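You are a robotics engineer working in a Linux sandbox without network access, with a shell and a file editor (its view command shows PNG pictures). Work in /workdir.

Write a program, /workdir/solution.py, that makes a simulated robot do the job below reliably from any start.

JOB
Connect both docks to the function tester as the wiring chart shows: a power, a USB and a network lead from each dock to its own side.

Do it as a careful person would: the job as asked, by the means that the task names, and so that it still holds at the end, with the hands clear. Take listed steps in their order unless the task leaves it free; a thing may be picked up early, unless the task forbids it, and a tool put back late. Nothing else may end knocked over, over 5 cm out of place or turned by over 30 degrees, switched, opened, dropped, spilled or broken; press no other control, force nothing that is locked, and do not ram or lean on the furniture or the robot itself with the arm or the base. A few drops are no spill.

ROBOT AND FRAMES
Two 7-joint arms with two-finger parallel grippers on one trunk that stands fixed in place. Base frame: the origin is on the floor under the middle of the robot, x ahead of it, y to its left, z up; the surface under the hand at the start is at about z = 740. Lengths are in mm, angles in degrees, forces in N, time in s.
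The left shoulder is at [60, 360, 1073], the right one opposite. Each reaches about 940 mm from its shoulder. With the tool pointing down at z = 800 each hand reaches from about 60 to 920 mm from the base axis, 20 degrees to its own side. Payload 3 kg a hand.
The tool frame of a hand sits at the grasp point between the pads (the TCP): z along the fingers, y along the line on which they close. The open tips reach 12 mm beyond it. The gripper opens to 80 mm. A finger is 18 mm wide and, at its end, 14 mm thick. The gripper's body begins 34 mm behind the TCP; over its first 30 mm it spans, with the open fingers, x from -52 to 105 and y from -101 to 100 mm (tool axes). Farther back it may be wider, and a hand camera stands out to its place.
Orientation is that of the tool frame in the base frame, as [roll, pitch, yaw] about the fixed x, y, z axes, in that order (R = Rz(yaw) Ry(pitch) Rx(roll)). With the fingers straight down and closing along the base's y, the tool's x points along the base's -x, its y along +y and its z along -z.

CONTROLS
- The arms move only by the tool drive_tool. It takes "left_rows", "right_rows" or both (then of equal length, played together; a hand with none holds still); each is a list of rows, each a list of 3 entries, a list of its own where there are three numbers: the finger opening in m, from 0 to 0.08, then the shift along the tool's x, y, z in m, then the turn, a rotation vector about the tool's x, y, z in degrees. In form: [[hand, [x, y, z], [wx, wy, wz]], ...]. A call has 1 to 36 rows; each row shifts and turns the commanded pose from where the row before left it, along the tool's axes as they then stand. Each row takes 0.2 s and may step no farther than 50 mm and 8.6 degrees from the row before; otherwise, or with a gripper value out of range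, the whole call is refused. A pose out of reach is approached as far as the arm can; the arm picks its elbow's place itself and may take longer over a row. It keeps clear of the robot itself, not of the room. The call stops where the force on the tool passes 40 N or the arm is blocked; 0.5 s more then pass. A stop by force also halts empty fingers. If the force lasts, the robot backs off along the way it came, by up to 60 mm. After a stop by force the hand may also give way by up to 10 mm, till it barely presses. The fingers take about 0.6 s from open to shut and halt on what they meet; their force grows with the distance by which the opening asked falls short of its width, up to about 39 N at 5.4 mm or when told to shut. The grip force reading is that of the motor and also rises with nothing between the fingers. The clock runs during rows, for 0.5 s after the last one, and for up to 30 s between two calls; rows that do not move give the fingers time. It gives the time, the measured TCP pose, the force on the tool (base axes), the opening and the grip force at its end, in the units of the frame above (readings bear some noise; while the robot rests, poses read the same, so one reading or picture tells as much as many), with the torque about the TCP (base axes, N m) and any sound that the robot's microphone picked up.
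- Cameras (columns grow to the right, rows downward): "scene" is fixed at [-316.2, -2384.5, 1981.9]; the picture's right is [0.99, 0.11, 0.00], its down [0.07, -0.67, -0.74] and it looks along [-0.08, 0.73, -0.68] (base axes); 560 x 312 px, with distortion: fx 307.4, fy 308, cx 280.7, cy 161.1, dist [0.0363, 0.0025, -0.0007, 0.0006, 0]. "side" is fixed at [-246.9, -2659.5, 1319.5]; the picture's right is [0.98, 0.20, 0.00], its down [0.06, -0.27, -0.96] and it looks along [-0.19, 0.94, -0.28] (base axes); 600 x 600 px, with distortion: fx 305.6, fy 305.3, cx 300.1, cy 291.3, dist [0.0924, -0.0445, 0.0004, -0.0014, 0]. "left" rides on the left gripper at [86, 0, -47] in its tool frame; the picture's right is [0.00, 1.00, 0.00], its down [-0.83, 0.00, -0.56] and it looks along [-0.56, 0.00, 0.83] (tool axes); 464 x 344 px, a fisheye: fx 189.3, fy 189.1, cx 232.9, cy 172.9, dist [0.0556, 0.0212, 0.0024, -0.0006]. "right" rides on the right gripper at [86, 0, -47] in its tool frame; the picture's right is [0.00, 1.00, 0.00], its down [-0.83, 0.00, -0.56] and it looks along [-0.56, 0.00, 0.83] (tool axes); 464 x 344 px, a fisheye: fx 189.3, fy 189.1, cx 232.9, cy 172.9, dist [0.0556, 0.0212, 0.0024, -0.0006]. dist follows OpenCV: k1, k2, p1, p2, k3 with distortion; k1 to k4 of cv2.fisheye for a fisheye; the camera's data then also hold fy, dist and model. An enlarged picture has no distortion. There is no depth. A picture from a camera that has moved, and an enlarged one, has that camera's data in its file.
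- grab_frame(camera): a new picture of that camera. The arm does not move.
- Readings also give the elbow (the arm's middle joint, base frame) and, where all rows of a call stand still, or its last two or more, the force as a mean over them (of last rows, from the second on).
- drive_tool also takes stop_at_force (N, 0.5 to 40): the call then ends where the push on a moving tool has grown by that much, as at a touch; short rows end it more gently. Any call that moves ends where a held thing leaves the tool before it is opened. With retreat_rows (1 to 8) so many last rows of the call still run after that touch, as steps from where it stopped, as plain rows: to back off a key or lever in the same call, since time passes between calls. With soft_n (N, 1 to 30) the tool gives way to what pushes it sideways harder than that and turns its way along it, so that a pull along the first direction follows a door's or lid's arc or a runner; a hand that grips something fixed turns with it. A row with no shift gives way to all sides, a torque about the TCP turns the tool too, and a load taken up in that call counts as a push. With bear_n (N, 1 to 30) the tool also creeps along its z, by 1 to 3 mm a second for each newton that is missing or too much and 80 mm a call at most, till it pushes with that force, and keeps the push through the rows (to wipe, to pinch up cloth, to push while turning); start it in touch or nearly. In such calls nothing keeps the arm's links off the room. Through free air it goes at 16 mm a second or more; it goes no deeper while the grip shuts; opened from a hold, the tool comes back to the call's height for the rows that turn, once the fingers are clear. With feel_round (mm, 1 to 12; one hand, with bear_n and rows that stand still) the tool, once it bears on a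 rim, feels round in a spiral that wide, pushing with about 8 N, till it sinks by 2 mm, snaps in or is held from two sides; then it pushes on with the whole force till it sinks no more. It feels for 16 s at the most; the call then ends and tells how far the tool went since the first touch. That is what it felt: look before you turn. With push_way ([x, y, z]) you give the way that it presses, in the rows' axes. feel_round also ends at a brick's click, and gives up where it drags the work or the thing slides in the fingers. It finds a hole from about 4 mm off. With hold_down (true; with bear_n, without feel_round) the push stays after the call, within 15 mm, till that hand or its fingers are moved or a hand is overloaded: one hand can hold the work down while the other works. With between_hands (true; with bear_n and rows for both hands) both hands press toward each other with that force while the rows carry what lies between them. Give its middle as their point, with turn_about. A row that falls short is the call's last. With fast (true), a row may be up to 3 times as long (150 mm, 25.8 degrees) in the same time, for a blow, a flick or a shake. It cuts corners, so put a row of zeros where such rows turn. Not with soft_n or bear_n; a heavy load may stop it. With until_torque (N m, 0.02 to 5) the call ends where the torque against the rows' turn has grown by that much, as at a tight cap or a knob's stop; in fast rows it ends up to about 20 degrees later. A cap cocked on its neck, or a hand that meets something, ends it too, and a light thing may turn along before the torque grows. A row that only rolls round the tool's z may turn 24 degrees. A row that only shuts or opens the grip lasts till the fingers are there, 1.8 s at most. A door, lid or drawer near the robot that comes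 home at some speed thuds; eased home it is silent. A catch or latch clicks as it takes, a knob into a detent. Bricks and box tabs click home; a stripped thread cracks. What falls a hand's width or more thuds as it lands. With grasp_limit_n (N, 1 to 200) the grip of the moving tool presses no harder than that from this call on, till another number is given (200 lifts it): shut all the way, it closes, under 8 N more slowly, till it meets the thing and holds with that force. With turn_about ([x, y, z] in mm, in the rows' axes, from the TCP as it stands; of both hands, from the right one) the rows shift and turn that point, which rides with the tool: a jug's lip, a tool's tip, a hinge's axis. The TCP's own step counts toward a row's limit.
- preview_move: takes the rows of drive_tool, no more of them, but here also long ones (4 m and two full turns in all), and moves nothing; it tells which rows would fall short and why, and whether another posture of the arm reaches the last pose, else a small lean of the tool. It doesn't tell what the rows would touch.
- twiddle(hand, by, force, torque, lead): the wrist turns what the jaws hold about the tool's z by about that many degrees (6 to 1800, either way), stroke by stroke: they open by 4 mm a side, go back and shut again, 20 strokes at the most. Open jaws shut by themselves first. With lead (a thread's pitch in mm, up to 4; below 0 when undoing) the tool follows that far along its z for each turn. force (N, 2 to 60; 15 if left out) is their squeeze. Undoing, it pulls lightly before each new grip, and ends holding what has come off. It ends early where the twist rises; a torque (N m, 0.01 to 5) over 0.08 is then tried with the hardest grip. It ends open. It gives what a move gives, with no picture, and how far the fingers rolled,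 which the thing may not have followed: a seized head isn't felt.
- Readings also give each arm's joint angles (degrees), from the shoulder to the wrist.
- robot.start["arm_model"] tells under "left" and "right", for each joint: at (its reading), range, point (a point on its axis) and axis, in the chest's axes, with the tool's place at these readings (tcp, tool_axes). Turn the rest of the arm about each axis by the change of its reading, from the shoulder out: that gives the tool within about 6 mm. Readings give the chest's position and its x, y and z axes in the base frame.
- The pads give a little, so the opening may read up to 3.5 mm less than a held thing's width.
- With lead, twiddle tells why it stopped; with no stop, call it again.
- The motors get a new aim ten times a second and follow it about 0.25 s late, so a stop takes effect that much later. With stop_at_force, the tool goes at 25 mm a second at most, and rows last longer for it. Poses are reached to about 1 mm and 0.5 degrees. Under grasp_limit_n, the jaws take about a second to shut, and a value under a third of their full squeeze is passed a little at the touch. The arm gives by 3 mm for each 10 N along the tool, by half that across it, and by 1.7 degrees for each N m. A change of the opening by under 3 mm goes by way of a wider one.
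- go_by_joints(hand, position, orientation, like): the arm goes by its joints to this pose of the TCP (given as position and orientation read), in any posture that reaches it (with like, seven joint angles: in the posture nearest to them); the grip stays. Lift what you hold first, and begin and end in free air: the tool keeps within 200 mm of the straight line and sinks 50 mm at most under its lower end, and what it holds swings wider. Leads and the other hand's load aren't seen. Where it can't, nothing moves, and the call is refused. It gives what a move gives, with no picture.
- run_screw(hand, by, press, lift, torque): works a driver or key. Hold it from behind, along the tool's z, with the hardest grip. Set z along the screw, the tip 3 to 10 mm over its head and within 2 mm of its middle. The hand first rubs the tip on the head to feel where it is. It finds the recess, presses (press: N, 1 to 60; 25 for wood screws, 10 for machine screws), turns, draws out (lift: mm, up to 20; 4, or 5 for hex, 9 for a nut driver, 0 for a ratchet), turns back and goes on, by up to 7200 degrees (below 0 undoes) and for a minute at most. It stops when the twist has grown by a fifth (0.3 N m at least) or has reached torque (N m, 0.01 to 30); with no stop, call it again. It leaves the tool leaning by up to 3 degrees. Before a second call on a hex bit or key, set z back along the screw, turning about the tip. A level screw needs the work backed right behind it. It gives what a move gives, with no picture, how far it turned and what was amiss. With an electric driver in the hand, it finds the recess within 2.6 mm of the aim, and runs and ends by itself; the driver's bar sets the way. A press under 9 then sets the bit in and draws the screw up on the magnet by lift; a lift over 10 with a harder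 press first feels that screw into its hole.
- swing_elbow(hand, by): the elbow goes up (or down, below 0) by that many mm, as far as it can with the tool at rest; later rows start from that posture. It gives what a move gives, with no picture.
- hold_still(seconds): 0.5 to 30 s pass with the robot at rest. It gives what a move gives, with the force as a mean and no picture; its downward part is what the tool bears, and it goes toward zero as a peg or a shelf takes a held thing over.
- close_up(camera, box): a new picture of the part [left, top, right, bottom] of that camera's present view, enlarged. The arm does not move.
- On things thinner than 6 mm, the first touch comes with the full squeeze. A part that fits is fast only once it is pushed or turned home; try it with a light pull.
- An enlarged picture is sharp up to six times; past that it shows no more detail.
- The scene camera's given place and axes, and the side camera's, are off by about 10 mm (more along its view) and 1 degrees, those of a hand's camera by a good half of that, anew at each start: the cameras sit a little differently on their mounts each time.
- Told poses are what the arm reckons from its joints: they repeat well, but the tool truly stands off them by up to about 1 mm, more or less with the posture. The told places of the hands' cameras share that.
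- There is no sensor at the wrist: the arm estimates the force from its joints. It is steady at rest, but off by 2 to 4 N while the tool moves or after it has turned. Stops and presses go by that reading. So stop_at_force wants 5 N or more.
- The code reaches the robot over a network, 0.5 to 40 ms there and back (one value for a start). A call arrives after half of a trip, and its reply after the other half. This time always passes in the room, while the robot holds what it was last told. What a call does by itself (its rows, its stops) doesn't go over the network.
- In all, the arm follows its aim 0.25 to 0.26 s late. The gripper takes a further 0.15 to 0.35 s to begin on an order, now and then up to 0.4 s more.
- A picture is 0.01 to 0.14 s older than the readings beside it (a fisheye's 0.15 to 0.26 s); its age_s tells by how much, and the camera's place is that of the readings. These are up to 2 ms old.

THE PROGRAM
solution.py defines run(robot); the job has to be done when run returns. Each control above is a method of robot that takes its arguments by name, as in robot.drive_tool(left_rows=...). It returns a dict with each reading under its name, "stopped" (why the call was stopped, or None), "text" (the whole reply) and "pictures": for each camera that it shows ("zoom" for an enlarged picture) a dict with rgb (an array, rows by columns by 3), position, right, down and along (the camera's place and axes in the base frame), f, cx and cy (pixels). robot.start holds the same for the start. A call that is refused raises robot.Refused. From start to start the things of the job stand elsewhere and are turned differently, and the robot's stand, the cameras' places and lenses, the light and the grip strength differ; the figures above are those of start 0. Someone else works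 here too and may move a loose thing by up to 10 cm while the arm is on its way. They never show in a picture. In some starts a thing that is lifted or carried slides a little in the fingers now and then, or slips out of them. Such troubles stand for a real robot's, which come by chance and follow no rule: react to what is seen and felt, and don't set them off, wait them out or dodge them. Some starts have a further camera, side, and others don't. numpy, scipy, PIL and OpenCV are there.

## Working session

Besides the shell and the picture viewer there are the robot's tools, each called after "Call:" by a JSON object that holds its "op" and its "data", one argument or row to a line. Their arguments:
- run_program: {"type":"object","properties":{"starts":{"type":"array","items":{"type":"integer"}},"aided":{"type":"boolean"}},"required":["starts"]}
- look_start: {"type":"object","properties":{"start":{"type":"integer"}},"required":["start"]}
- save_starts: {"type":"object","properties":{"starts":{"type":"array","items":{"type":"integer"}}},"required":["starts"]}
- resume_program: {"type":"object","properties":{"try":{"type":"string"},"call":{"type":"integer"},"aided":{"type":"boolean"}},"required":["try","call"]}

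Start 0 reads:
clock: 0.0
left_position: [499.7, 204.5, 1030.9]
left_orientation: [180.0, -0.1, 179.9]
left_contact_force: [0.0, 0.0, 0.0]
left_torque: [0.0, 0.0, 0.0]
left_width: 80.0
left_finger_force: 0.0
left_joint angles: [13.2, -11.1, 6.1, 137.4, 1.5, 53.8, 18.3]
left_elbow: [76.9, 346.9, 1399.0]
right_position: [490.7, -234.7, 1096.4]
right_orientation: [-180.0, -0.1, 179.9]
right_contact_force: [0.0, 0.0, 0.0]
right_torque: [0.0, 0.0, 0.0]
right_width: 80.0
right_finger_force: 0.1
right_joint angles: [7.4, -18.3, 8.1, 134.3, 2.8, 64.0, 14.0]
right_elbow: [37.0, -350.9, 1398.9]
chest position: [-0.1, -0.1, 1073.0]
chest axes: [[1.0, 0.0, 0.0], [0.0, 1.0, 0.0], [0.0, 0.0, 1.0]]
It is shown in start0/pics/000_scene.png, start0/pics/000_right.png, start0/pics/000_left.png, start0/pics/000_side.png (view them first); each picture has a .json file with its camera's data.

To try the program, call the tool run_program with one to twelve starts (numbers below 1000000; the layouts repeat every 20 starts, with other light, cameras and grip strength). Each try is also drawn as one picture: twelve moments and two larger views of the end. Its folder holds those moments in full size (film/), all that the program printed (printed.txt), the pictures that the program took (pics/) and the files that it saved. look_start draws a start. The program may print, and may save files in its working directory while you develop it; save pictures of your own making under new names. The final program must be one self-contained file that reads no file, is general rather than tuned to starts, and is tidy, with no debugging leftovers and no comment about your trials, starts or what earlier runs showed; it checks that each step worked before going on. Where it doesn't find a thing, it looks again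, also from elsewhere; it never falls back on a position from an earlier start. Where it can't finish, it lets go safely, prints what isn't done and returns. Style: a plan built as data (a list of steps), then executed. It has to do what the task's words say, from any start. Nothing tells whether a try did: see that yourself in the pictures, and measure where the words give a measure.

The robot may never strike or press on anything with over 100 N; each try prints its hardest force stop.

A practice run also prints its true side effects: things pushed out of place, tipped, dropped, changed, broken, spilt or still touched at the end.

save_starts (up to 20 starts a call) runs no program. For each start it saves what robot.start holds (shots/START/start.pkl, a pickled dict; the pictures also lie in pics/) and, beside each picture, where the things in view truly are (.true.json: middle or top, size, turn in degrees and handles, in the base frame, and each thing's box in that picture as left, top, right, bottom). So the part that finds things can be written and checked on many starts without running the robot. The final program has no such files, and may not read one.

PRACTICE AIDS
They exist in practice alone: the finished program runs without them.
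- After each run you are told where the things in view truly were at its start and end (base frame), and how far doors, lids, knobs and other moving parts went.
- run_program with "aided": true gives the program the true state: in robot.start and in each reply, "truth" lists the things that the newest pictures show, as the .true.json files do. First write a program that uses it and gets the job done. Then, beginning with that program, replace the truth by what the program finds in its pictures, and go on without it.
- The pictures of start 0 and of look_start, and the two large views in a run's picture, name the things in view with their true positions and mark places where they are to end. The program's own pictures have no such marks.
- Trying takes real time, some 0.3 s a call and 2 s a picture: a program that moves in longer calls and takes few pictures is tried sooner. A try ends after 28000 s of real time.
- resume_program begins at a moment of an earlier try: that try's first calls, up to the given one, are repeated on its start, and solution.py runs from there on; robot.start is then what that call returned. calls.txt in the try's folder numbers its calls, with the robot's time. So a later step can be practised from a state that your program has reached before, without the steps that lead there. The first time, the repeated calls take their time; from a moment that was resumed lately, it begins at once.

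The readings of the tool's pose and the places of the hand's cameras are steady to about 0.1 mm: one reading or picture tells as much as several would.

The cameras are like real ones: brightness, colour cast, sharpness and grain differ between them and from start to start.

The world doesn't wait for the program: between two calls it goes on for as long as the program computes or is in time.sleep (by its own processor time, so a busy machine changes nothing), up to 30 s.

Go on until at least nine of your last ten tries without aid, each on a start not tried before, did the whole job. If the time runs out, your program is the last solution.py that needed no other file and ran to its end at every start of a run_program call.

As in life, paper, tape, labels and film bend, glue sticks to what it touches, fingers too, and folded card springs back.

```bash
cd /workdir; ls -laR . | head -50; cat start0/pics/*.json; nproc; free -g; python3 -c "import cv2, numpy, scipy; print(cv2.__version__, numpy.__version__, scipy.__version__)"; pip list 2>/dev/null
```

```text
.:
total 16
drwxr-xr-x  4 agent agent 4096 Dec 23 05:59 .
drwxr-xr-x 22 root  root  4096 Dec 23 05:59 ..
drwxr-xr-x  2 agent agent 4096 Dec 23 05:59 pics
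drwxr-xr-x  3 agent agent 4096 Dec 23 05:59 start0

./pics:
total 8
drwxr-xr-x 2 agent agent 4096 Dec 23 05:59 .
drwxr-xr-x 4 agent agent 4096 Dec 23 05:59 ..

./start0:
total 12
drwxr-xr-x 3 agent agent 4096 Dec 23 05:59 .
drwxr-xr-x 4 agent agent 4096 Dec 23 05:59 ..
drwxr-xr-x 2 agent agent 4096 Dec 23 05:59 pics

./start0/pics:
total 1304
drwxr-xr-x 2 agent agent   4096 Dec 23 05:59 .
drwxr-xr-x 3 agent agent   4096 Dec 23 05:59 ..
-rw-r--r-- 1 agent agent    267 Jan  1  1970 000_left.json
-rw-r--r-- 1 agent agent 227998 Jan  1  1970 000_left.png
-rw-r--r-- 1 agent agent    272 Jan  1  1970 000_right.json
-rw-r--r-- 1 agent agent 269006 Jan  1  1970 000_right.png
-rw-r--r-- 1 agent agent    275 Jan  1  1970 000_scene.json
-rw-r--r-- 1 agent agent 255950 Jan  1  1970 000_scene.png
-rw-r--r-- 1 agent agent    276 Jan  1  1970 000_side.json
-rw-r--r-- 1 agent agent 552033 Jan  1  1970 000_side.png
{"position": [413.9, 205.0, 1077.5], "right": [-0.0012, 1.0, 0.0007], "down": [0.828, 0.0007, 0.5606], "along": [0.5606, 0.0013, -0.828], "f": 189.3, "cx": 232.9, "cy": 172.9, "fy": 189.1, "dist": [0.0556, 0.0212, 0.0024, -0.0006], "model": "fisheye", "age_s": 0.218}{"position": [405.8, -234.6, 1144.3], "right": [-0.0001, 1.0, -0.0002], "down": [0.8283, 0.0002, 0.5602], "along": [0.5602, -0.0001, -0.8283], "f": 189.3, "cx": 232.9, "cy": 172.9, "fy": 189.1, "dist": [0.0556, 0.0212, 0.0024, -0.0006], "model": "fisheye", "age_s": 0.208}{"position": [-316.2, -2384.5, 1981.9], "right": [0.9941, 0.1081, 0.0], "down": [0.073, -0.6711, -0.7377], "along": [-0.0798, 0.7334, -0.6751], "f": 307.4, "cx": 280.7, "cy": 161.1, "fy": 308.0, "dist": [0.0363, 0.0025, -0.0007, 0.0006, 0], "model": "radial", "age_s": 0.096}{"position": [-246.9, -2659.5, 1319.5], "right": [0.9793, 0.2022, 0.0], "down":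 [0.0559, -0.2708, -0.961], "along": [-0.1944, 0.9411, -0.2766], "f": 305.6, "cx": 300.1, "cy": 291.3, "fy": 305.3, "dist": [0.0924, -0.0445, 0.0004, -0.0014, 0], "model": "radial", "age_s": 0.113}2
               total        used        free      shared  buff/cache   available
Mem:               3           0           3           0           0           3
Swap:              0           0           0
4.12.0 2.3.5 1.16.1
```

View /workdir/start0/pics/000_scene.png

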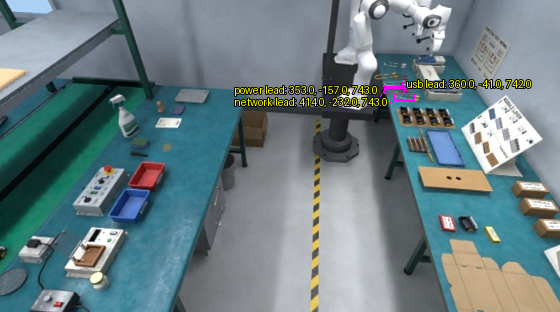

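View /workdir/start0/pics/000_right.png

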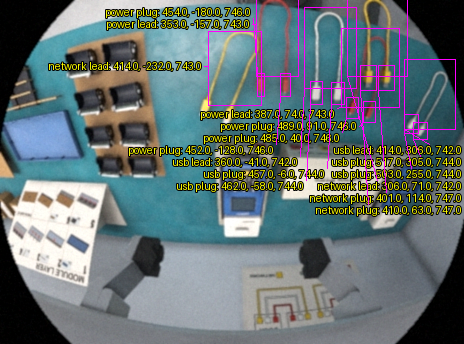

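View /workdir/start0/pics/000_left.png

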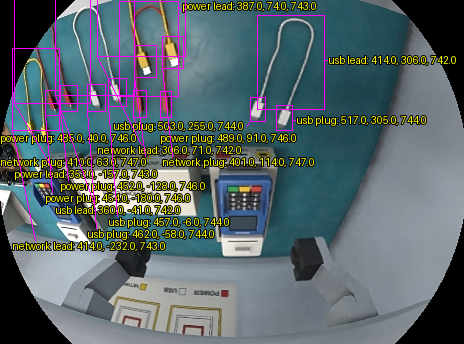

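View /workdir/start0/pics/000_side.png

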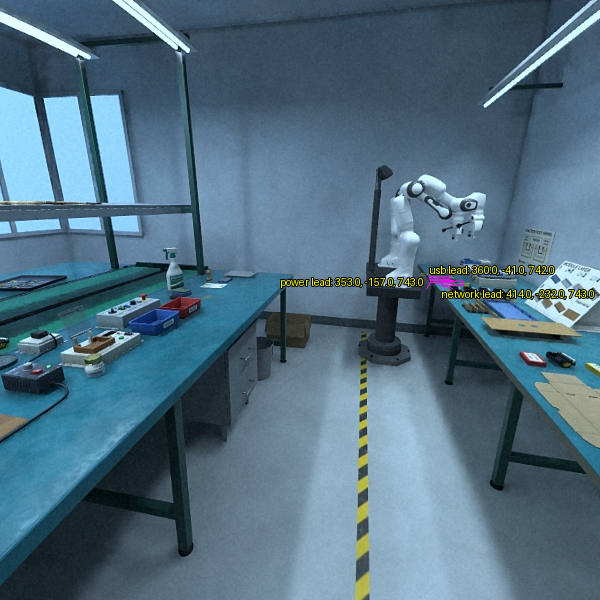

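Call:
{"op": "save_starts", "data": {
  "starts": [0,1,2,3,4,5,6,7,8,9,10,11,12,13,14,15,16,17,18,19]
}}

```text
shots/0: start.pkl, pics/000_scene.true.json, pics/000_right.true.json, pics/000_left.true.json, pics/000_side.true.json
shots/1: start.pkl, pics/000_scene.true.json, pics/000_right.true.json, pics/000_left.true.json, pics/000_side.true.json
shots/2: start.pkl, pics/000_scene.true.json, pics/000_right.true.json, pics/000_left.true.json, pics/000_side.true.json
shots/3: start.pkl, pics/000_scene.true.json, pics/000_right.true.json, pics/000_left.true.json, pics/000_side.true.json
shots/4: start.pkl, pics/000_scene.true.json, pics/000_right.true.json, pics/000_left.true.json, pics/000_side.true.json
shots/5: start.pkl, pics/000_scene.true.json, pics/000_right.true.json, pics/000_left.true.json, pics/000_side.true.json
shots/6: start.pkl, pics/000_scene.true.json, pics/000_right.true.json, pics/000_left.true.json, pics/000_side.true.json
shots/7: start.pkl, pics/000_scene.true.json, pics/000_right.true.json, pics/000_left.true.json, pics/000_side.true.json
shots/8: start.pkl, pics/000_scene.true.json, pics/000_right.true.json, pics/000_left.true.json, pics/000_side.true.json
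shots/9: start.pkl, pics/000_scene.true.json, pics/000_right.true.json, pics/000_left.true.json, pics/000_side.true.json
shots/10: start.pkl, pics/000_scene.true.json, pics/000_right.true.json, pics/000_left.true.json, pics/000_side.true.json
shots/11: start.pkl, pics/000_scene.true.json, pics/000_right.true.json, pics/000_left.true.json, pics/000_side.true.json
shots/12: start.pkl, pics/000_scene.true.json, pics/000_right.true.json, pics/000_left.true.json, pics/000_side.true.json
shots/13: start.pkl, pics/000_scene.true.json, pics/000_right.true.json, pics/000_left.true.json, pics/000_side.true.json
shots/14: start.pkl, pics/000_scene.true.json, pics/000_right.true.json, pics/000_left.true.json, pics/000_side.true.json
shots/15: start.pkl, pics/000_scene.true.json, pics/000_right.true.json, pics/000_left.true.json, pics/000_side.true.json
shots/16: start.pkl, pics/000_scene.true.json, pics/000_right.true.json, pics/000_left.true.json, pics/000_side.true.json
shots/17: start.pkl, pics/000_scene.true.json, pics/000_right.true.json, pics/000_left.true.json, pics/000_side.true.json
shots/18: start.pkl, pics/000_scene.true.json, pics/000_right.true.json, pics/000_left.true.json, pics/000_side.true.json
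shots/19: start.pkl, pics/000_scene.true.json, pics/000_right.true.json, pics/000_left.true.json, pics/000_side.true.json
```

Call:
{"op": "look_start", "data": {
  "start": 1
}}

```text
clock: 0.0
left_position: [627.1, 274.1, 1085.6]
left_orientation: [-180.0, 0.0, -180.0]
left_contact_force: [0.0, 0.0, 0.0]
left_torque: [0.0, 0.0, 0.0]
left_width: 80.0
left_finger_force: 0.0
left_joint angles: [5.5, 3.8, 3.2, 111.6, -0.2, 64.6, 8.8]
left_elbow: [162.0, 346.1, 1383.2]
right_position: [564.2, -147.0, 1075.7]
right_orientation: [180.0, 0.0, -179.9]
right_contact_force: [0.0, 0.0, 0.0]
right_torque: [0.0, 0.0, 0.0]
right_width: 80.0
right_finger_force: 0.0
right_joint angles: [14.8, -0.2, 8.1, 118.1, 0.0, 62.1, 22.8]
right_elbow: [134.8, -328.1, 1389.1]
chest position: [0.1, -0.1, 1072.9]
chest axes: [[1.0, 0.0, 0.0], [0.0, 1.0, 0.0], [0.0, 0.0, 1.0]]
pictures: runs/002_start1/pics/000_scene.png, runs/002_start1/pics/000_right.png, runs/002_start1/pics/000_left.png, runs/002_start1/pics/000_side.png
```

```bash
cd /workdir; ls -R shots/0 runs; for f in shots/0/pics/*true.json; do echo $f; cat $f; echo; done; python3 -c "
import pickle
s=pickle.load(open('shots/0/start.pkl','rb'))
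for k,v in s.items():
    if k=='pictures':
        for c,p in v.items(): print(c,{a:(b if a!='rgb' else b.shape) for a,b in p.items()})
    else: print(k,':',v)
"
```

```text
runs:
002_start1

runs/002_start1:
pics

runs/002_start1/pics:
000_left.json
000_left.png
000_right.json
000_right.png
000_scene.json
000_scene.png
000_side.json
000_side.png

shots/0:
pics
start.pkl

shots/0/pics:
000_left.json
000_left.png
000_left.true.json
000_right.json
000_right.png
000_right.true.json
000_scene.json
000_scene.png
000_scene.true.json
000_side.json
000_side.png
000_side.true.json
shots/0/pics/000_left.true.json
{"time_s": 0.0, "things": [{"name": "power lead", "centre": [387.0, 74.0, 743.0], "corners": [[327.0, 57.0, 742.0], [463.0, 41.0, 746.0], [468.0, 93.0, 746.0], [327.0, 92.0, 742.0]], "top_z": 746.0, "box": [119, 1, 178, 96]}, {"name": "power plug", "centre": [489.0, 91.0, 746.0], "size": [12.0, 12.0, 46.0], "yaw": -95.0, "tilt": 90, "foot_top_z": [740.0, 752.0], "box": [160, 91, 171, 117]}, {"name": "power plug", "centre": [485.0, 40.0, 746.0], "size": [12.0, 12.0, 46.0], "yaw": -95.0, "tilt": 90, "foot_top_z": [740.0, 752.0], "box": [133, 90, 146, 117]}, {"name": "usb lead", "centre": [414.0, 306.0, 742.0], "corners": [[353.0, 295.0, 742.0], [483.0, 260.0, 744.0], [497.0, 310.0, 744.0], [360.0, 339.0, 742.0]], "top_z": 744.0, "box": [257, 15, 324, 109]}, {"name": "usb plug", "centre": [517.0, 305.0, 744.0], "size": [17.0, 9.0, 46.0], "yaw": -105.0, "tilt": 90, "foot_top_z": [740.0, 749.0], "box": [276, 105, 292, 130]}, {"name": "usb plug", "centre": [503.0, 255.0, 744.0], "size": [17.0, 9.0, 46.0], "yaw": -105.0, "tilt": 90, "foot_top_z": [740.0, 749.0], "box": [250, 97, 265, 121]}, {"name": "network lead", "centre": [306.0, 71.0, 742.0], "corners": [[247.0, 81.0, 736.0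], [255.0, 36.0, 737.0], [389.0, 59.0, 748.0], [380.0, 110.0, 748.0]], "top_z": 748.0, "box": [97, -47, 185, 56]}, {"name": "network plug", "centre": [401.0, 114.0, 747.0], "size": [15.0, 14.0, 48.0], "yaw": -80.0, "tilt": 89, "foot_top_z": [740.0, 755.0], "box": [162, 36, 183, 68]}, {"name": "network plug", "centre": [410.0, 63.0, 747.0], "size": [15.0, 14.0, 48.0], "yaw": -80.0, "tilt": 88, "foot_top_z": [740.0, 755.0], "box": [134, 45, 156, 77]}, {"name": "power lead", "centre": [353.0, -157.0, 743.0], "corners": [[294.0, -138.0, 742.0], [293.0, -177.0, 742.0], [433.0, -181.0, 746.0], [431.0, -129.0, 746.0]], "top_z": 746.0, "box": [14, -1, 90, 103]}, {"name": "power plug", "centre": [452.0, -128.0, 746.0], "size": [12.0, 12.0, 46.0], "yaw": -88.0, "tilt": 90, "foot_top_z": [740.0, 752.0], "box": [60, 85, 77, 111]}, {"name": "power plug", "centre": [454.0, -180.0, 746.0], "size": [12.0, 12.0, 46.0], "yaw": -88.0, "tilt": 90, "foot_top_z": [740.0, 752.0], "box": [45, 90, 60, 115]}, {"name": "usb lead", "centre": [360.0, -41.0, 742.0], "corners": [[302.0, -25.0, 742.0], [308.0, -69.0, 742.0], [441.0, -59.0, 744.0], [436.0, -8.0, 744.0]], "top_z": 744.0, "box": [55, -7, 134, 95]}, {"name": "usb plug", "centre": [457.0, -6.0, 744.0], "size": [17.0, 9.0, 46.0], "yaw": -85.0, "tilt": 90, "foot_top_z": [740.0, 749.0], "box": [108, 78, 126, 106]}, {"name": "usb plug", "centre": [462.0, -58.0, 744.0], "size": [17.0, 9.0, 46.0], "yaw": -85.0, "tilt": 90, "foot_top_z": [740.0, 749.0], "box": [87, 84, 105, 111]}, {"name": "network lead", "centre": [414.0, -232.0, 743.0], "corners": [[353.0, -231.0, 742.0], [480.0, -284.0, 747.0], [498.0, -236.0, 747.0], [366.0, -189.0, 742.0]], "top_z": 747.0, "box": [12, 48, 59, 130]}]}
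shots/0/pics/000_right.true.json
{"time_s": 0.0, "things": [{"name": "power lead", "centre": [387.0, 74.0, 743.0], "corners": [[327.0, 57.0, 742.0], [463.0, 41.0, 746.0], [468.0, 93.0, 746.0], [327.0, 92.0, 742.0]], "top_z": 746.0, "box": [341, 28, 399, 107]}, {"name": "power plug", "centre": [489.0, 91.0, 746.0], "size": [12.0, 12.0, 46.0], "yaw": -95.0, "tilt": 90, "foot_top_z": [740.0, 752.0], "box": [363, 101, 375, 122]}, {"name": "power plug", "centre": [485.0, 40.0, 746.0], "size": [12.0, 12.0, 46.0], "yaw": -95.0, "tilt": 90, "foot_top_z": [740.0, 752.0], "box": [346, 97, 358, 118]}, {"name": "usb lead", "centre": [414.0, 306.0, 742.0], "corners": [[353.0, 295.0, 742.0], [483.0, 260.0, 744.0], [497.0, 310.0, 744.0], [360.0, 339.0, 742.0]], "top_z": 744.0, "box": [404, 59, 455, 129]}, {"name": "usb plug", "centre": [517.0, 305.0, 744.0], "size": [17.0, 9.0, 46.0], "yaw": -105.0, "tilt": 90, "foot_top_z": [740.0, 749.0], "box": [413, 122, 427, 139]}, {"name": "usb plug", "centre": [503.0, 255.0, 744.0], "size": [17.0, 9.0, 46.0], "yaw": -105.0, "tilt": 90, "foot_top_z": [740.0, 749.0], "box": [404, 114, 418, 133]}, {"name": "network lead", "centre": [306.0, 71.0, 742.0], "corners": [[247.0, 81.0, 736.0], [255.0, 36.0, 737.0], [389.0, 59.0, 748.0], [380.0, 110.0, 748.0]], "top_z": 748.0, "box": [347, -10, 407, 76]}, {"name": "network plug", "centre": [401.0, 114.0, 747.0], "size": [15.0, 14.0, 48.0], "yaw": -80.0, "tilt": 89, "foot_top_z": [740.0, 755.0], "box": [378, 65, 394, 90]}, {"name": "network plug", "centre": [410.0, 63.0, 747.0], "size": [15.0, 14.0, 48.0], "yaw": -80.0, "tilt": 88, "foot_top_z": [740.0, 755.0], "box": [360, 65, 376, 90]}, {"name": "power lead", "centre": [353.0, -157.0, 743.0], "corners": [[294.0, -138.0, 742.0], [293.0, -177.0, 742.0], [433.0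, -181.0, 746.0], [431.0, -129.0, 746.0]], "top_z": 746.0, "box": [256, -2, 298, 76]}, {"name": "power plug", "centre": [452.0, -128.0, 746.0], "size": [12.0, 12.0, 46.0], "yaw": -88.0, "tilt": 90, "foot_top_z": [740.0, 752.0], "box": [280, 73, 290, 96]}, {"name": "power plug", "centre": [454.0, -180.0, 746.0], "size": [12.0, 12.0, 46.0], "yaw": -88.0, "tilt": 90, "foot_top_z": [740.0, 752.0], "box": [257, 73, 264, 96]}, {"name": "usb lead", "centre": [360.0, -41.0, 742.0], "corners": [[302.0, -25.0, 742.0], [308.0, -69.0, 742.0], [441.0, -59.0, 744.0], [436.0, -8.0, 744.0]], "top_z": 744.0, "box": [304, 7, 356, 88]}, {"name": "usb plug", "centre": [457.0, -6.0, 744.0], "size": [17.0, 9.0, 46.0], "yaw": -85.0, "tilt": 90, "foot_top_z": [740.0, 749.0], "box": [331, 82, 344, 104]}, {"name": "usb plug", "centre": [462.0, -58.0, 744.0], "size": [17.0, 9.0, 46.0], "yaw": -85.0, "tilt": 90, "foot_top_z": [740.0, 749.0], "box": [310, 81, 322, 104]}, {"name": "network lead", "centre": [414.0, -232.0, 743.0], "corners": [[353.0, -231.0, 742.0], [480.0, -284.0, 747.0], [498.0, -236.0, 747.0], [366.0, -189.0, 742.0]], "top_z": 747.0, "box": [208, 31, 261, 105]}]}
shots/0/pics/000_scene.true.json
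{"time_s": 0.0, "things": [{"name": "power lead", "centre": [387.0, 74.0, 743.0], "corners": [[327.0, 57.0, 742.0], [463.0, 41.0, 746.0], [468.0, 93.0, 746.0], [327.0, 92.0, 742.0]], "top_z": 746.0}, {"name": "power plug", "centre": [489.0, 91.0, 746.0], "size": [12.0, 12.0, 46.0], "yaw": -95.0, "tilt": 90, "foot_top_z": [740.0, 752.0]}, {"name": "power plug", "centre": [485.0, 40.0, 746.0], "size": [12.0, 12.0, 46.0], "yaw": -95.0, "tilt": 90, "foot_top_z": [740.0, 752.0]}, {"name": "usb lead", "centre": [414.0, 306.0, 742.0], "corners": [[353.0, 295.0, 742.0], [483.0, 260.0, 744.0], [497.0, 310.0, 744.0], [360.0, 339.0, 742.0]], "top_z": 744.0}, {"name": "usb plug", "centre": [517.0, 305.0, 744.0], "size": [17.0, 9.0, 46.0], "yaw": -105.0, "tilt": 90, "foot_top_z": [740.0, 749.0]}, {"name": "usb plug", "centre": [503.0, 255.0, 744.0], "size": [17.0, 9.0, 46.0], "yaw": -105.0, "tilt": 90, "foot_top_z": [740.0, 749.0]}, {"name": "network lead", "centre": [306.0, 71.0, 742.0], "corners": [[247.0, 81.0, 736.0], [255.0, 36.0, 737.0], [389.0, 59.0, 748.0], [380.0, 110.0, 748.0]], "top_z": 748.0}, {"name": "network plug", "centre": [401.0, 114.0, 747.0], "size": [15.0, 14.0, 48.0], "yaw": -80.0, "tilt": 89, "foot_top_z": [740.0, 755.0]}, {"name": "network plug", "centre": [410.0, 63.0, 747.0], "size": [15.0, 14.0, 48.0], "yaw": -80.0, "tilt": 88, "foot_top_z": [740.0, 755.0]}, {"name": "power lead", "centre": [353.0, -157.0, 743.0], "corners": [[294.0, -138.0, 742.0], [293.0, -177.0, 742.0], [433.0, -181.0, 746.0], [431.0, -129.0, 746.0]], "top_z": 746.0, "box": [384, 88, 404, 93]}, {"name": "power plug", "centre": [452.0, -128.0, 746.0], "size": [12.0, 12.0, 46.0], "yaw": -88.0, "tilt": 90, "foot_top_z": [740.0, 752.0]}, {"name": "power plug", "centre": [454.0, -180.0, 746.0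], "size": [12.0, 12.0, 46.0], "yaw": -88.0, "tilt": 90, "foot_top_z": [740.0, 752.0]}, {"name": "usb lead", "centre": [360.0, -41.0, 742.0], "corners": [[302.0, -25.0, 742.0], [308.0, -69.0, 742.0], [441.0, -59.0, 744.0], [436.0, -8.0, 744.0]], "top_z": 744.0, "box": [383, 81, 402, 86]}, {"name": "usb plug", "centre": [457.0, -6.0, 744.0], "size": [17.0, 9.0, 46.0], "yaw": -85.0, "tilt": 90, "foot_top_z": [740.0, 749.0]}, {"name": "usb plug", "centre": [462.0, -58.0, 744.0], "size": [17.0, 9.0, 46.0], "yaw": -85.0, "tilt": 90, "foot_top_z": [740.0, 749.0]}, {"name": "network lead", "centre": [414.0, -232.0, 743.0], "corners": [[353.0, -231.0, 742.0], [480.0, -284.0, 747.0], [498.0, -236.0, 747.0], [366.0, -189.0, 742.0]], "top_z": 747.0, "box": [394, 93, 414, 100]}]}
shots/0/pics/000_side.true.json
{"time_s": 0.0, "things": [{"name": "power lead", "centre": [387.0, 74.0, 743.0], "corners": [[327.0, 57.0, 742.0], [463.0, 41.0, 746.0], [468.0, 93.0, 746.0], [327.0, 92.0, 742.0]], "top_z": 746.0}, {"name": "power plug", "centre": [489.0, 91.0, 746.0], "size": [12.0, 12.0, 46.0], "yaw": -95.0, "tilt": 90, "foot_top_z": [740.0, 752.0]}, {"name": "power plug", "centre": [485.0, 40.0, 746.0], "size": [12.0, 12.0, 46.0], "yaw": -95.0, "tilt": 90, "foot_top_z": [740.0, 752.0]}, {"name": "usb lead", "centre": [414.0, 306.0, 742.0], "corners": [[353.0, 295.0, 742.0], [483.0, 260.0, 744.0], [497.0, 310.0, 744.0], [360.0, 339.0, 742.0]], "top_z": 744.0}, {"name": "usb plug", "centre": [517.0, 305.0, 744.0], "size": [17.0, 9.0, 46.0], "yaw": -105.0, "tilt": 90, "foot_top_z": [740.0, 749.0]}, {"name": "usb plug", "centre": [503.0, 255.0, 744.0], "size": [17.0, 9.0, 46.0], "yaw": -105.0, "tilt": 90, "foot_top_z": [740.0, 749.0]}, {"name": "network lead", "centre": [306.0, 71.0, 742.0],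 "corners": [[247.0, 81.0, 736.0], [255.0, 36.0, 737.0], [389.0, 59.0, 748.0], [380.0, 110.0, 748.0]], "top_z": 748.0}, {"name": "network plug", "centre": [401.0, 114.0, 747.0], "size": [15.0, 14.0, 48.0], "yaw": -80.0, "tilt": 89, "foot_top_z": [740.0, 755.0]}, {"name": "network plug", "centre": [410.0, 63.0, 747.0], "size": [15.0, 14.0, 48.0], "yaw": -80.0, "tilt": 88, "foot_top_z": [740.0, 755.0]}, {"name": "power lead", "centre": [353.0, -157.0, 743.0], "corners": [[294.0, -138.0, 742.0], [293.0, -177.0, 742.0], [433.0, -181.0, 746.0], [431.0, -129.0, 746.0]], "top_z": 746.0, "box": [430, 280, 453, 282]}, {"name": "power plug", "centre": [452.0, -128.0, 746.0], "size": [12.0, 12.0, 46.0], "yaw": -88.0, "tilt": 90, "foot_top_z": [740.0, 752.0]}, {"name": "power plug", "centre": [454.0, -180.0, 746.0], "size": [12.0, 12.0, 46.0], "yaw": -88.0, "tilt": 90, "foot_top_z": [740.0, 752.0]}, {"name": "usb lead", "centre": [360.0, -41.0, 742.0], "corners": [[302.0, -25.0, 742.0], [308.0, -69.0, 742.0], [441.0, -59.0, 744.0], [436.0, -8.0, 744.0]], "top_z": 744.0, "box": [429, 276, 449, 279]}, {"name": "usb plug", "centre": [457.0, -6.0, 744.0], "size": [17.0, 9.0, 46.0], "yaw": -85.0, "tilt": 90, "foot_top_z": [740.0, 749.0]}, {"name": "usb plug", "centre": [462.0, -58.0, 744.0], "size": [17.0, 9.0, 46.0], "yaw": -85.0, "tilt": 90, "foot_top_z": [740.0, 749.0]}, {"name": "network lead", "centre": [414.0, -232.0, 743.0], "corners": [[353.0, -231.0, 742.0], [480.0, -284.0, 747.0], [498.0, -236.0, 747.0], [366.0, -189.0, 742.0]], "top_z": 747.0, "box": [441, 281, 463, 285]}]}
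stopped : None
text : clock: 0.0
left_position: [499.7, 204.5, 1030.9]
left_orientation: [180.0, -0.1, 179.9]
left_contact_force: [0.0, 0.0, 0.0]
left_torque: [0.0, 0.0, 0.0]
left_width: 80.0
left_finger_force: 0.0
left_joint angles: [13.2, -11.1, 6.1, 137.4, 1.5, 53.8, 18.3]
left_elbow: [76.9, 346.9, 1399.0]
right_position: [490.7, -234.7, 1096.4]
right_orientation: [-180.0, -0.1, 179.9]
right_contact_force: [0.0, 0.0, 0.0]
right_torque: [0.0, 0.0, 0.0]
right_width: 80.0
right_finger_force: 0.1
right_joint angles: [7.4, -18.3, 8.1, 134.3, 2.8, 64.0, 14.0]
right_elbow: [37.0, -350.9, 1398.9]
chest position: [-0.1, -0.1, 1073.0]
chest axes: [[1.0, 0.0, 0.0], [0.0, 1.0, 0.0], [0.0, 0.0, 1.0]]
clock : 0.0
left_position : [499.7, 204.5, 1030.9]
left_orientation : [180.0, -0.1, 179.9]
left_contact_force : [0.0, 0.0, 0.0]
left_torque : [0.0, 0.0, 0.0]
left_width : 80.0
left_finger_force : 0.0
left_joint angles : [13.2, -11.1, 6.1, 137.4, 1.5, 53.8, 18.3]
left_elbow : [76.9, 346.9, 1399.0]
right_position : [490.7, -234.7, 1096.4]
right_orientation : [-180.0, -0.1, 179.9]
right_contact_force : [0.0, 0.0, 0.0]
right_torque : [0.0, 0.0, 0.0]
right_width : 80.0
right_finger_force : 0.1
right_joint angles : [7.4, -18.3, 8.1, 134.3, 2.8, 64.0, 14.0]
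right_elbow : [37.0, -350.9, 1398.9]
chest position : [-0.1, -0.1, 1073.0]
chest axes : [[1.0, 0.0, 0.0], [0.0, 1.0, 0.0], [0.0, 0.0, 1.0]]
scene {'position': array([ -316.2, -2384.5,  1981.9]), 'right': array([0.9941, 0.1081, 0.    ]), 'down': array([ 0.073 , -0.6711, -0.7377]), 'along': array([-0.0798,  0.7334, -0.6751]), 'f': 307.4, 'cx': 280.7, 'cy': 161.1, 'fy': 308.0, 'dist': array([ 0.0363,  0.0025, -0.0007,  0.0006,  0.    ]), 'model': 'radial', 'age_s': 0.096, 'rgb': (312, 560, 3)}
right {'position': array([ 405.8, -234.6, 1144.3]), 'right': array([-1.e-04,  1.e+00, -2.e-04]), 'down': array([8.283e-01, 2.000e-04, 5.602e-01]), 'along': array([ 5.602e-01, -1.000e-04, -8.283e-01]), 'f': 189.3, 'cx': 232.9, 'cy': 172.9, 'fy': 189.1, 'dist': array([ 0.0556,  0.0212,  0.0024, -0.0006]), 'model': 'fisheye', 'age_s': 0.208, 'rgb': (344, 464, 3)}
left {'position': array([ 413.9,  205. , 1077.5]), 'right': array([-1.2e-03,  1.0e+00,  7.0e-04]), 'down': array([8.280e-01, 7.000e-04, 5.606e-01]), 'along': array([ 0.5606,  0.0013, -0.828 ]), 'f': 189.3, 'cx': 232.9, 'cy': 172.9, 'fy': 189.1, 'dist': array([ 0.0556,  0.0212,  0.0024, -0.0006]), 'model': 'fisheye', 'age_s': 0.218, 'rgb': (344, 464, 3)}
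side {'position': array([ -246.9, -2659.5,  1319.5]), 'right': array([0.9793, 0.2022, 0.    ]), 'down': array([ 0.0559, -0.2708, -0.961 ]), 'along': array([-0.1944,  0.9411, -0.2766]), 'f': 305.6, 'cx': 300.1, 'cy': 291.3, 'fy': 305.3, 'dist': array([ 0.0924, -0.0445,  0.0004, -0.0014,  0.    ]), 'model': 'radial', 'age_s': 0.113, 'rgb': (600, 600, 3)}
arm_model : {'left': {'at': [13.24, -11.1, 6.11, 137.35, 1.47, 53.76, 18.31], 'range': [[-164.0, 164.0], [-99.0, 99.0], [-164.0, 164.0], [6.0, 174.0], [-164.0, 164.0], [-33.0, 179.0], [-209.0, 119.0]], 'point': [[60.0, 360.0, 0.0], [60.0, 360.0, 0.0], [0.8, 373.9, 310.1], [77.1, 347.0, 325.9], [416.5, 232.0, 165.0], [416.5, 232.0, 165.0], [499.9, 204.3, 57.9]], 'axis': [[0.0, 0.0, -1.0], [0.229, 0.9734, 0.0], [0.1875, -0.0441, -0.9813], [0.3293, 0.944, 0.0205], [-0.7648, 0.254, 0.592], [0.315, 0.9491, -0.0002], [0.0011, -0.0002, 1.0]], 'slides': [False, False, False, False, False, False, False], 'tcp': [499.8, 204.4, -42.1], 'tool_axes': [[-1.0, 0.001, 0.0011], [0.001, 1.0, 0.0002], [-0.0011, 0.0002, -1.0]]}, 'right': {'at': [7.42, -18.31, 8.14, 134.32, 2.84, 63.95, 14.03], 'range': [[-164.0, 164.0], [-99.0, 99.0], [-164.0, 164.0], [6.0, 174.0], [-164.0, 164.0], [-33.0, 179.0], [-209.0, 119.0]], 'point': [[60.0, -360.0, 0.0], [60.0, -360.0, 0.0], [-38.5, -372.8, 300.0], [36.9, -351.2, 325.7], [405.8, -255.7, 230.4], [405.8, -255.7, 230.4], [491.0, -234.6, 123.2]], 'axis': [[0.0, 0.0, 1.0], [-0.1292, 0.9916, 0.0], [-0.3116, -0.0406, 0.9493], [-0.2612, 0.9643, -0.0445], [0.8713, 0.2157, -0.4408], [-0.2403, 0.9707, 0.0], [-0.0018, -0.0005, -1.0]], 'slides': [False, False, False, False, False, False, False], 'tcp': [490.8, -234.6, 23.2], 'tool_axes': [[-1.0, 0.0023, 0.0018], [0.0023, 1.0, -0.0005], [-0.0018, -0.0005, -1.0]]}}
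```

```bash
cd /workdir; mkdir -p v; cat > montage.py <<'E'
import sys, cv2, numpy as np
def montage(files, out, cols=2, scale=1.0, labels=None):
    ims=[cv2.imread(f) if isinstance(f,str) else f for f in files]
    ims=[cv2.resize(i,None,fx=scale,fy=scale,interpolation=cv2.INTER_CUBIC) for i in ims]
    h=max(i.shape[0] for i in ims); w=max(i.shape[1] for i in ims)
    rows=(len(ims)+cols-1)//cols
    M=np.zeros((rows*h,cols*w,3),np.uint8)
    for k,i in enumerate(ims):
        M[k//cols*h:k//cols*h+i.shape[0],k%cols*w:k%cols*w+i.shape[1]]=i
        lab = labels[k] if labels else (files[k].split('/')[-1] if isinstance(files[k],str) else str(k))
        cv2.putText(M,lab,(k%cols*w+3,k//cols*h+14),cv2.FONT_HERSHEY_SIMPLEX,0.45,(0,255,255),1)
    cv2.imwrite(out,M)
if __name__=='__main__':
    montage(sys.argv[4:],sys.argv[1],int(sys.argv[2]),float(sys.argv[3]))
E
python3 montage.py v/a.png 2 2 shots/0/pics/000_right.png shots/0/pics/000_left.png shots/1/pics/000_right.png shots/1/pics/000_left.png
python3 - <<'E'
from montage import *
fs=[f'shots/{i}/pics/000_{c}.png' for i in range(2,10) for c in ('right','left')]
montage(fs,'v/b.png',4,1,[f[6:9] for f in fs])
fs=[f'shots/{i}/pics/000_{c}.png' for i in range(10,20) for c in ('right','left')]
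montage(fs,'v/c.png',4,1,[f[6:9] for f in fs])
E
```

```text
(no output)
```

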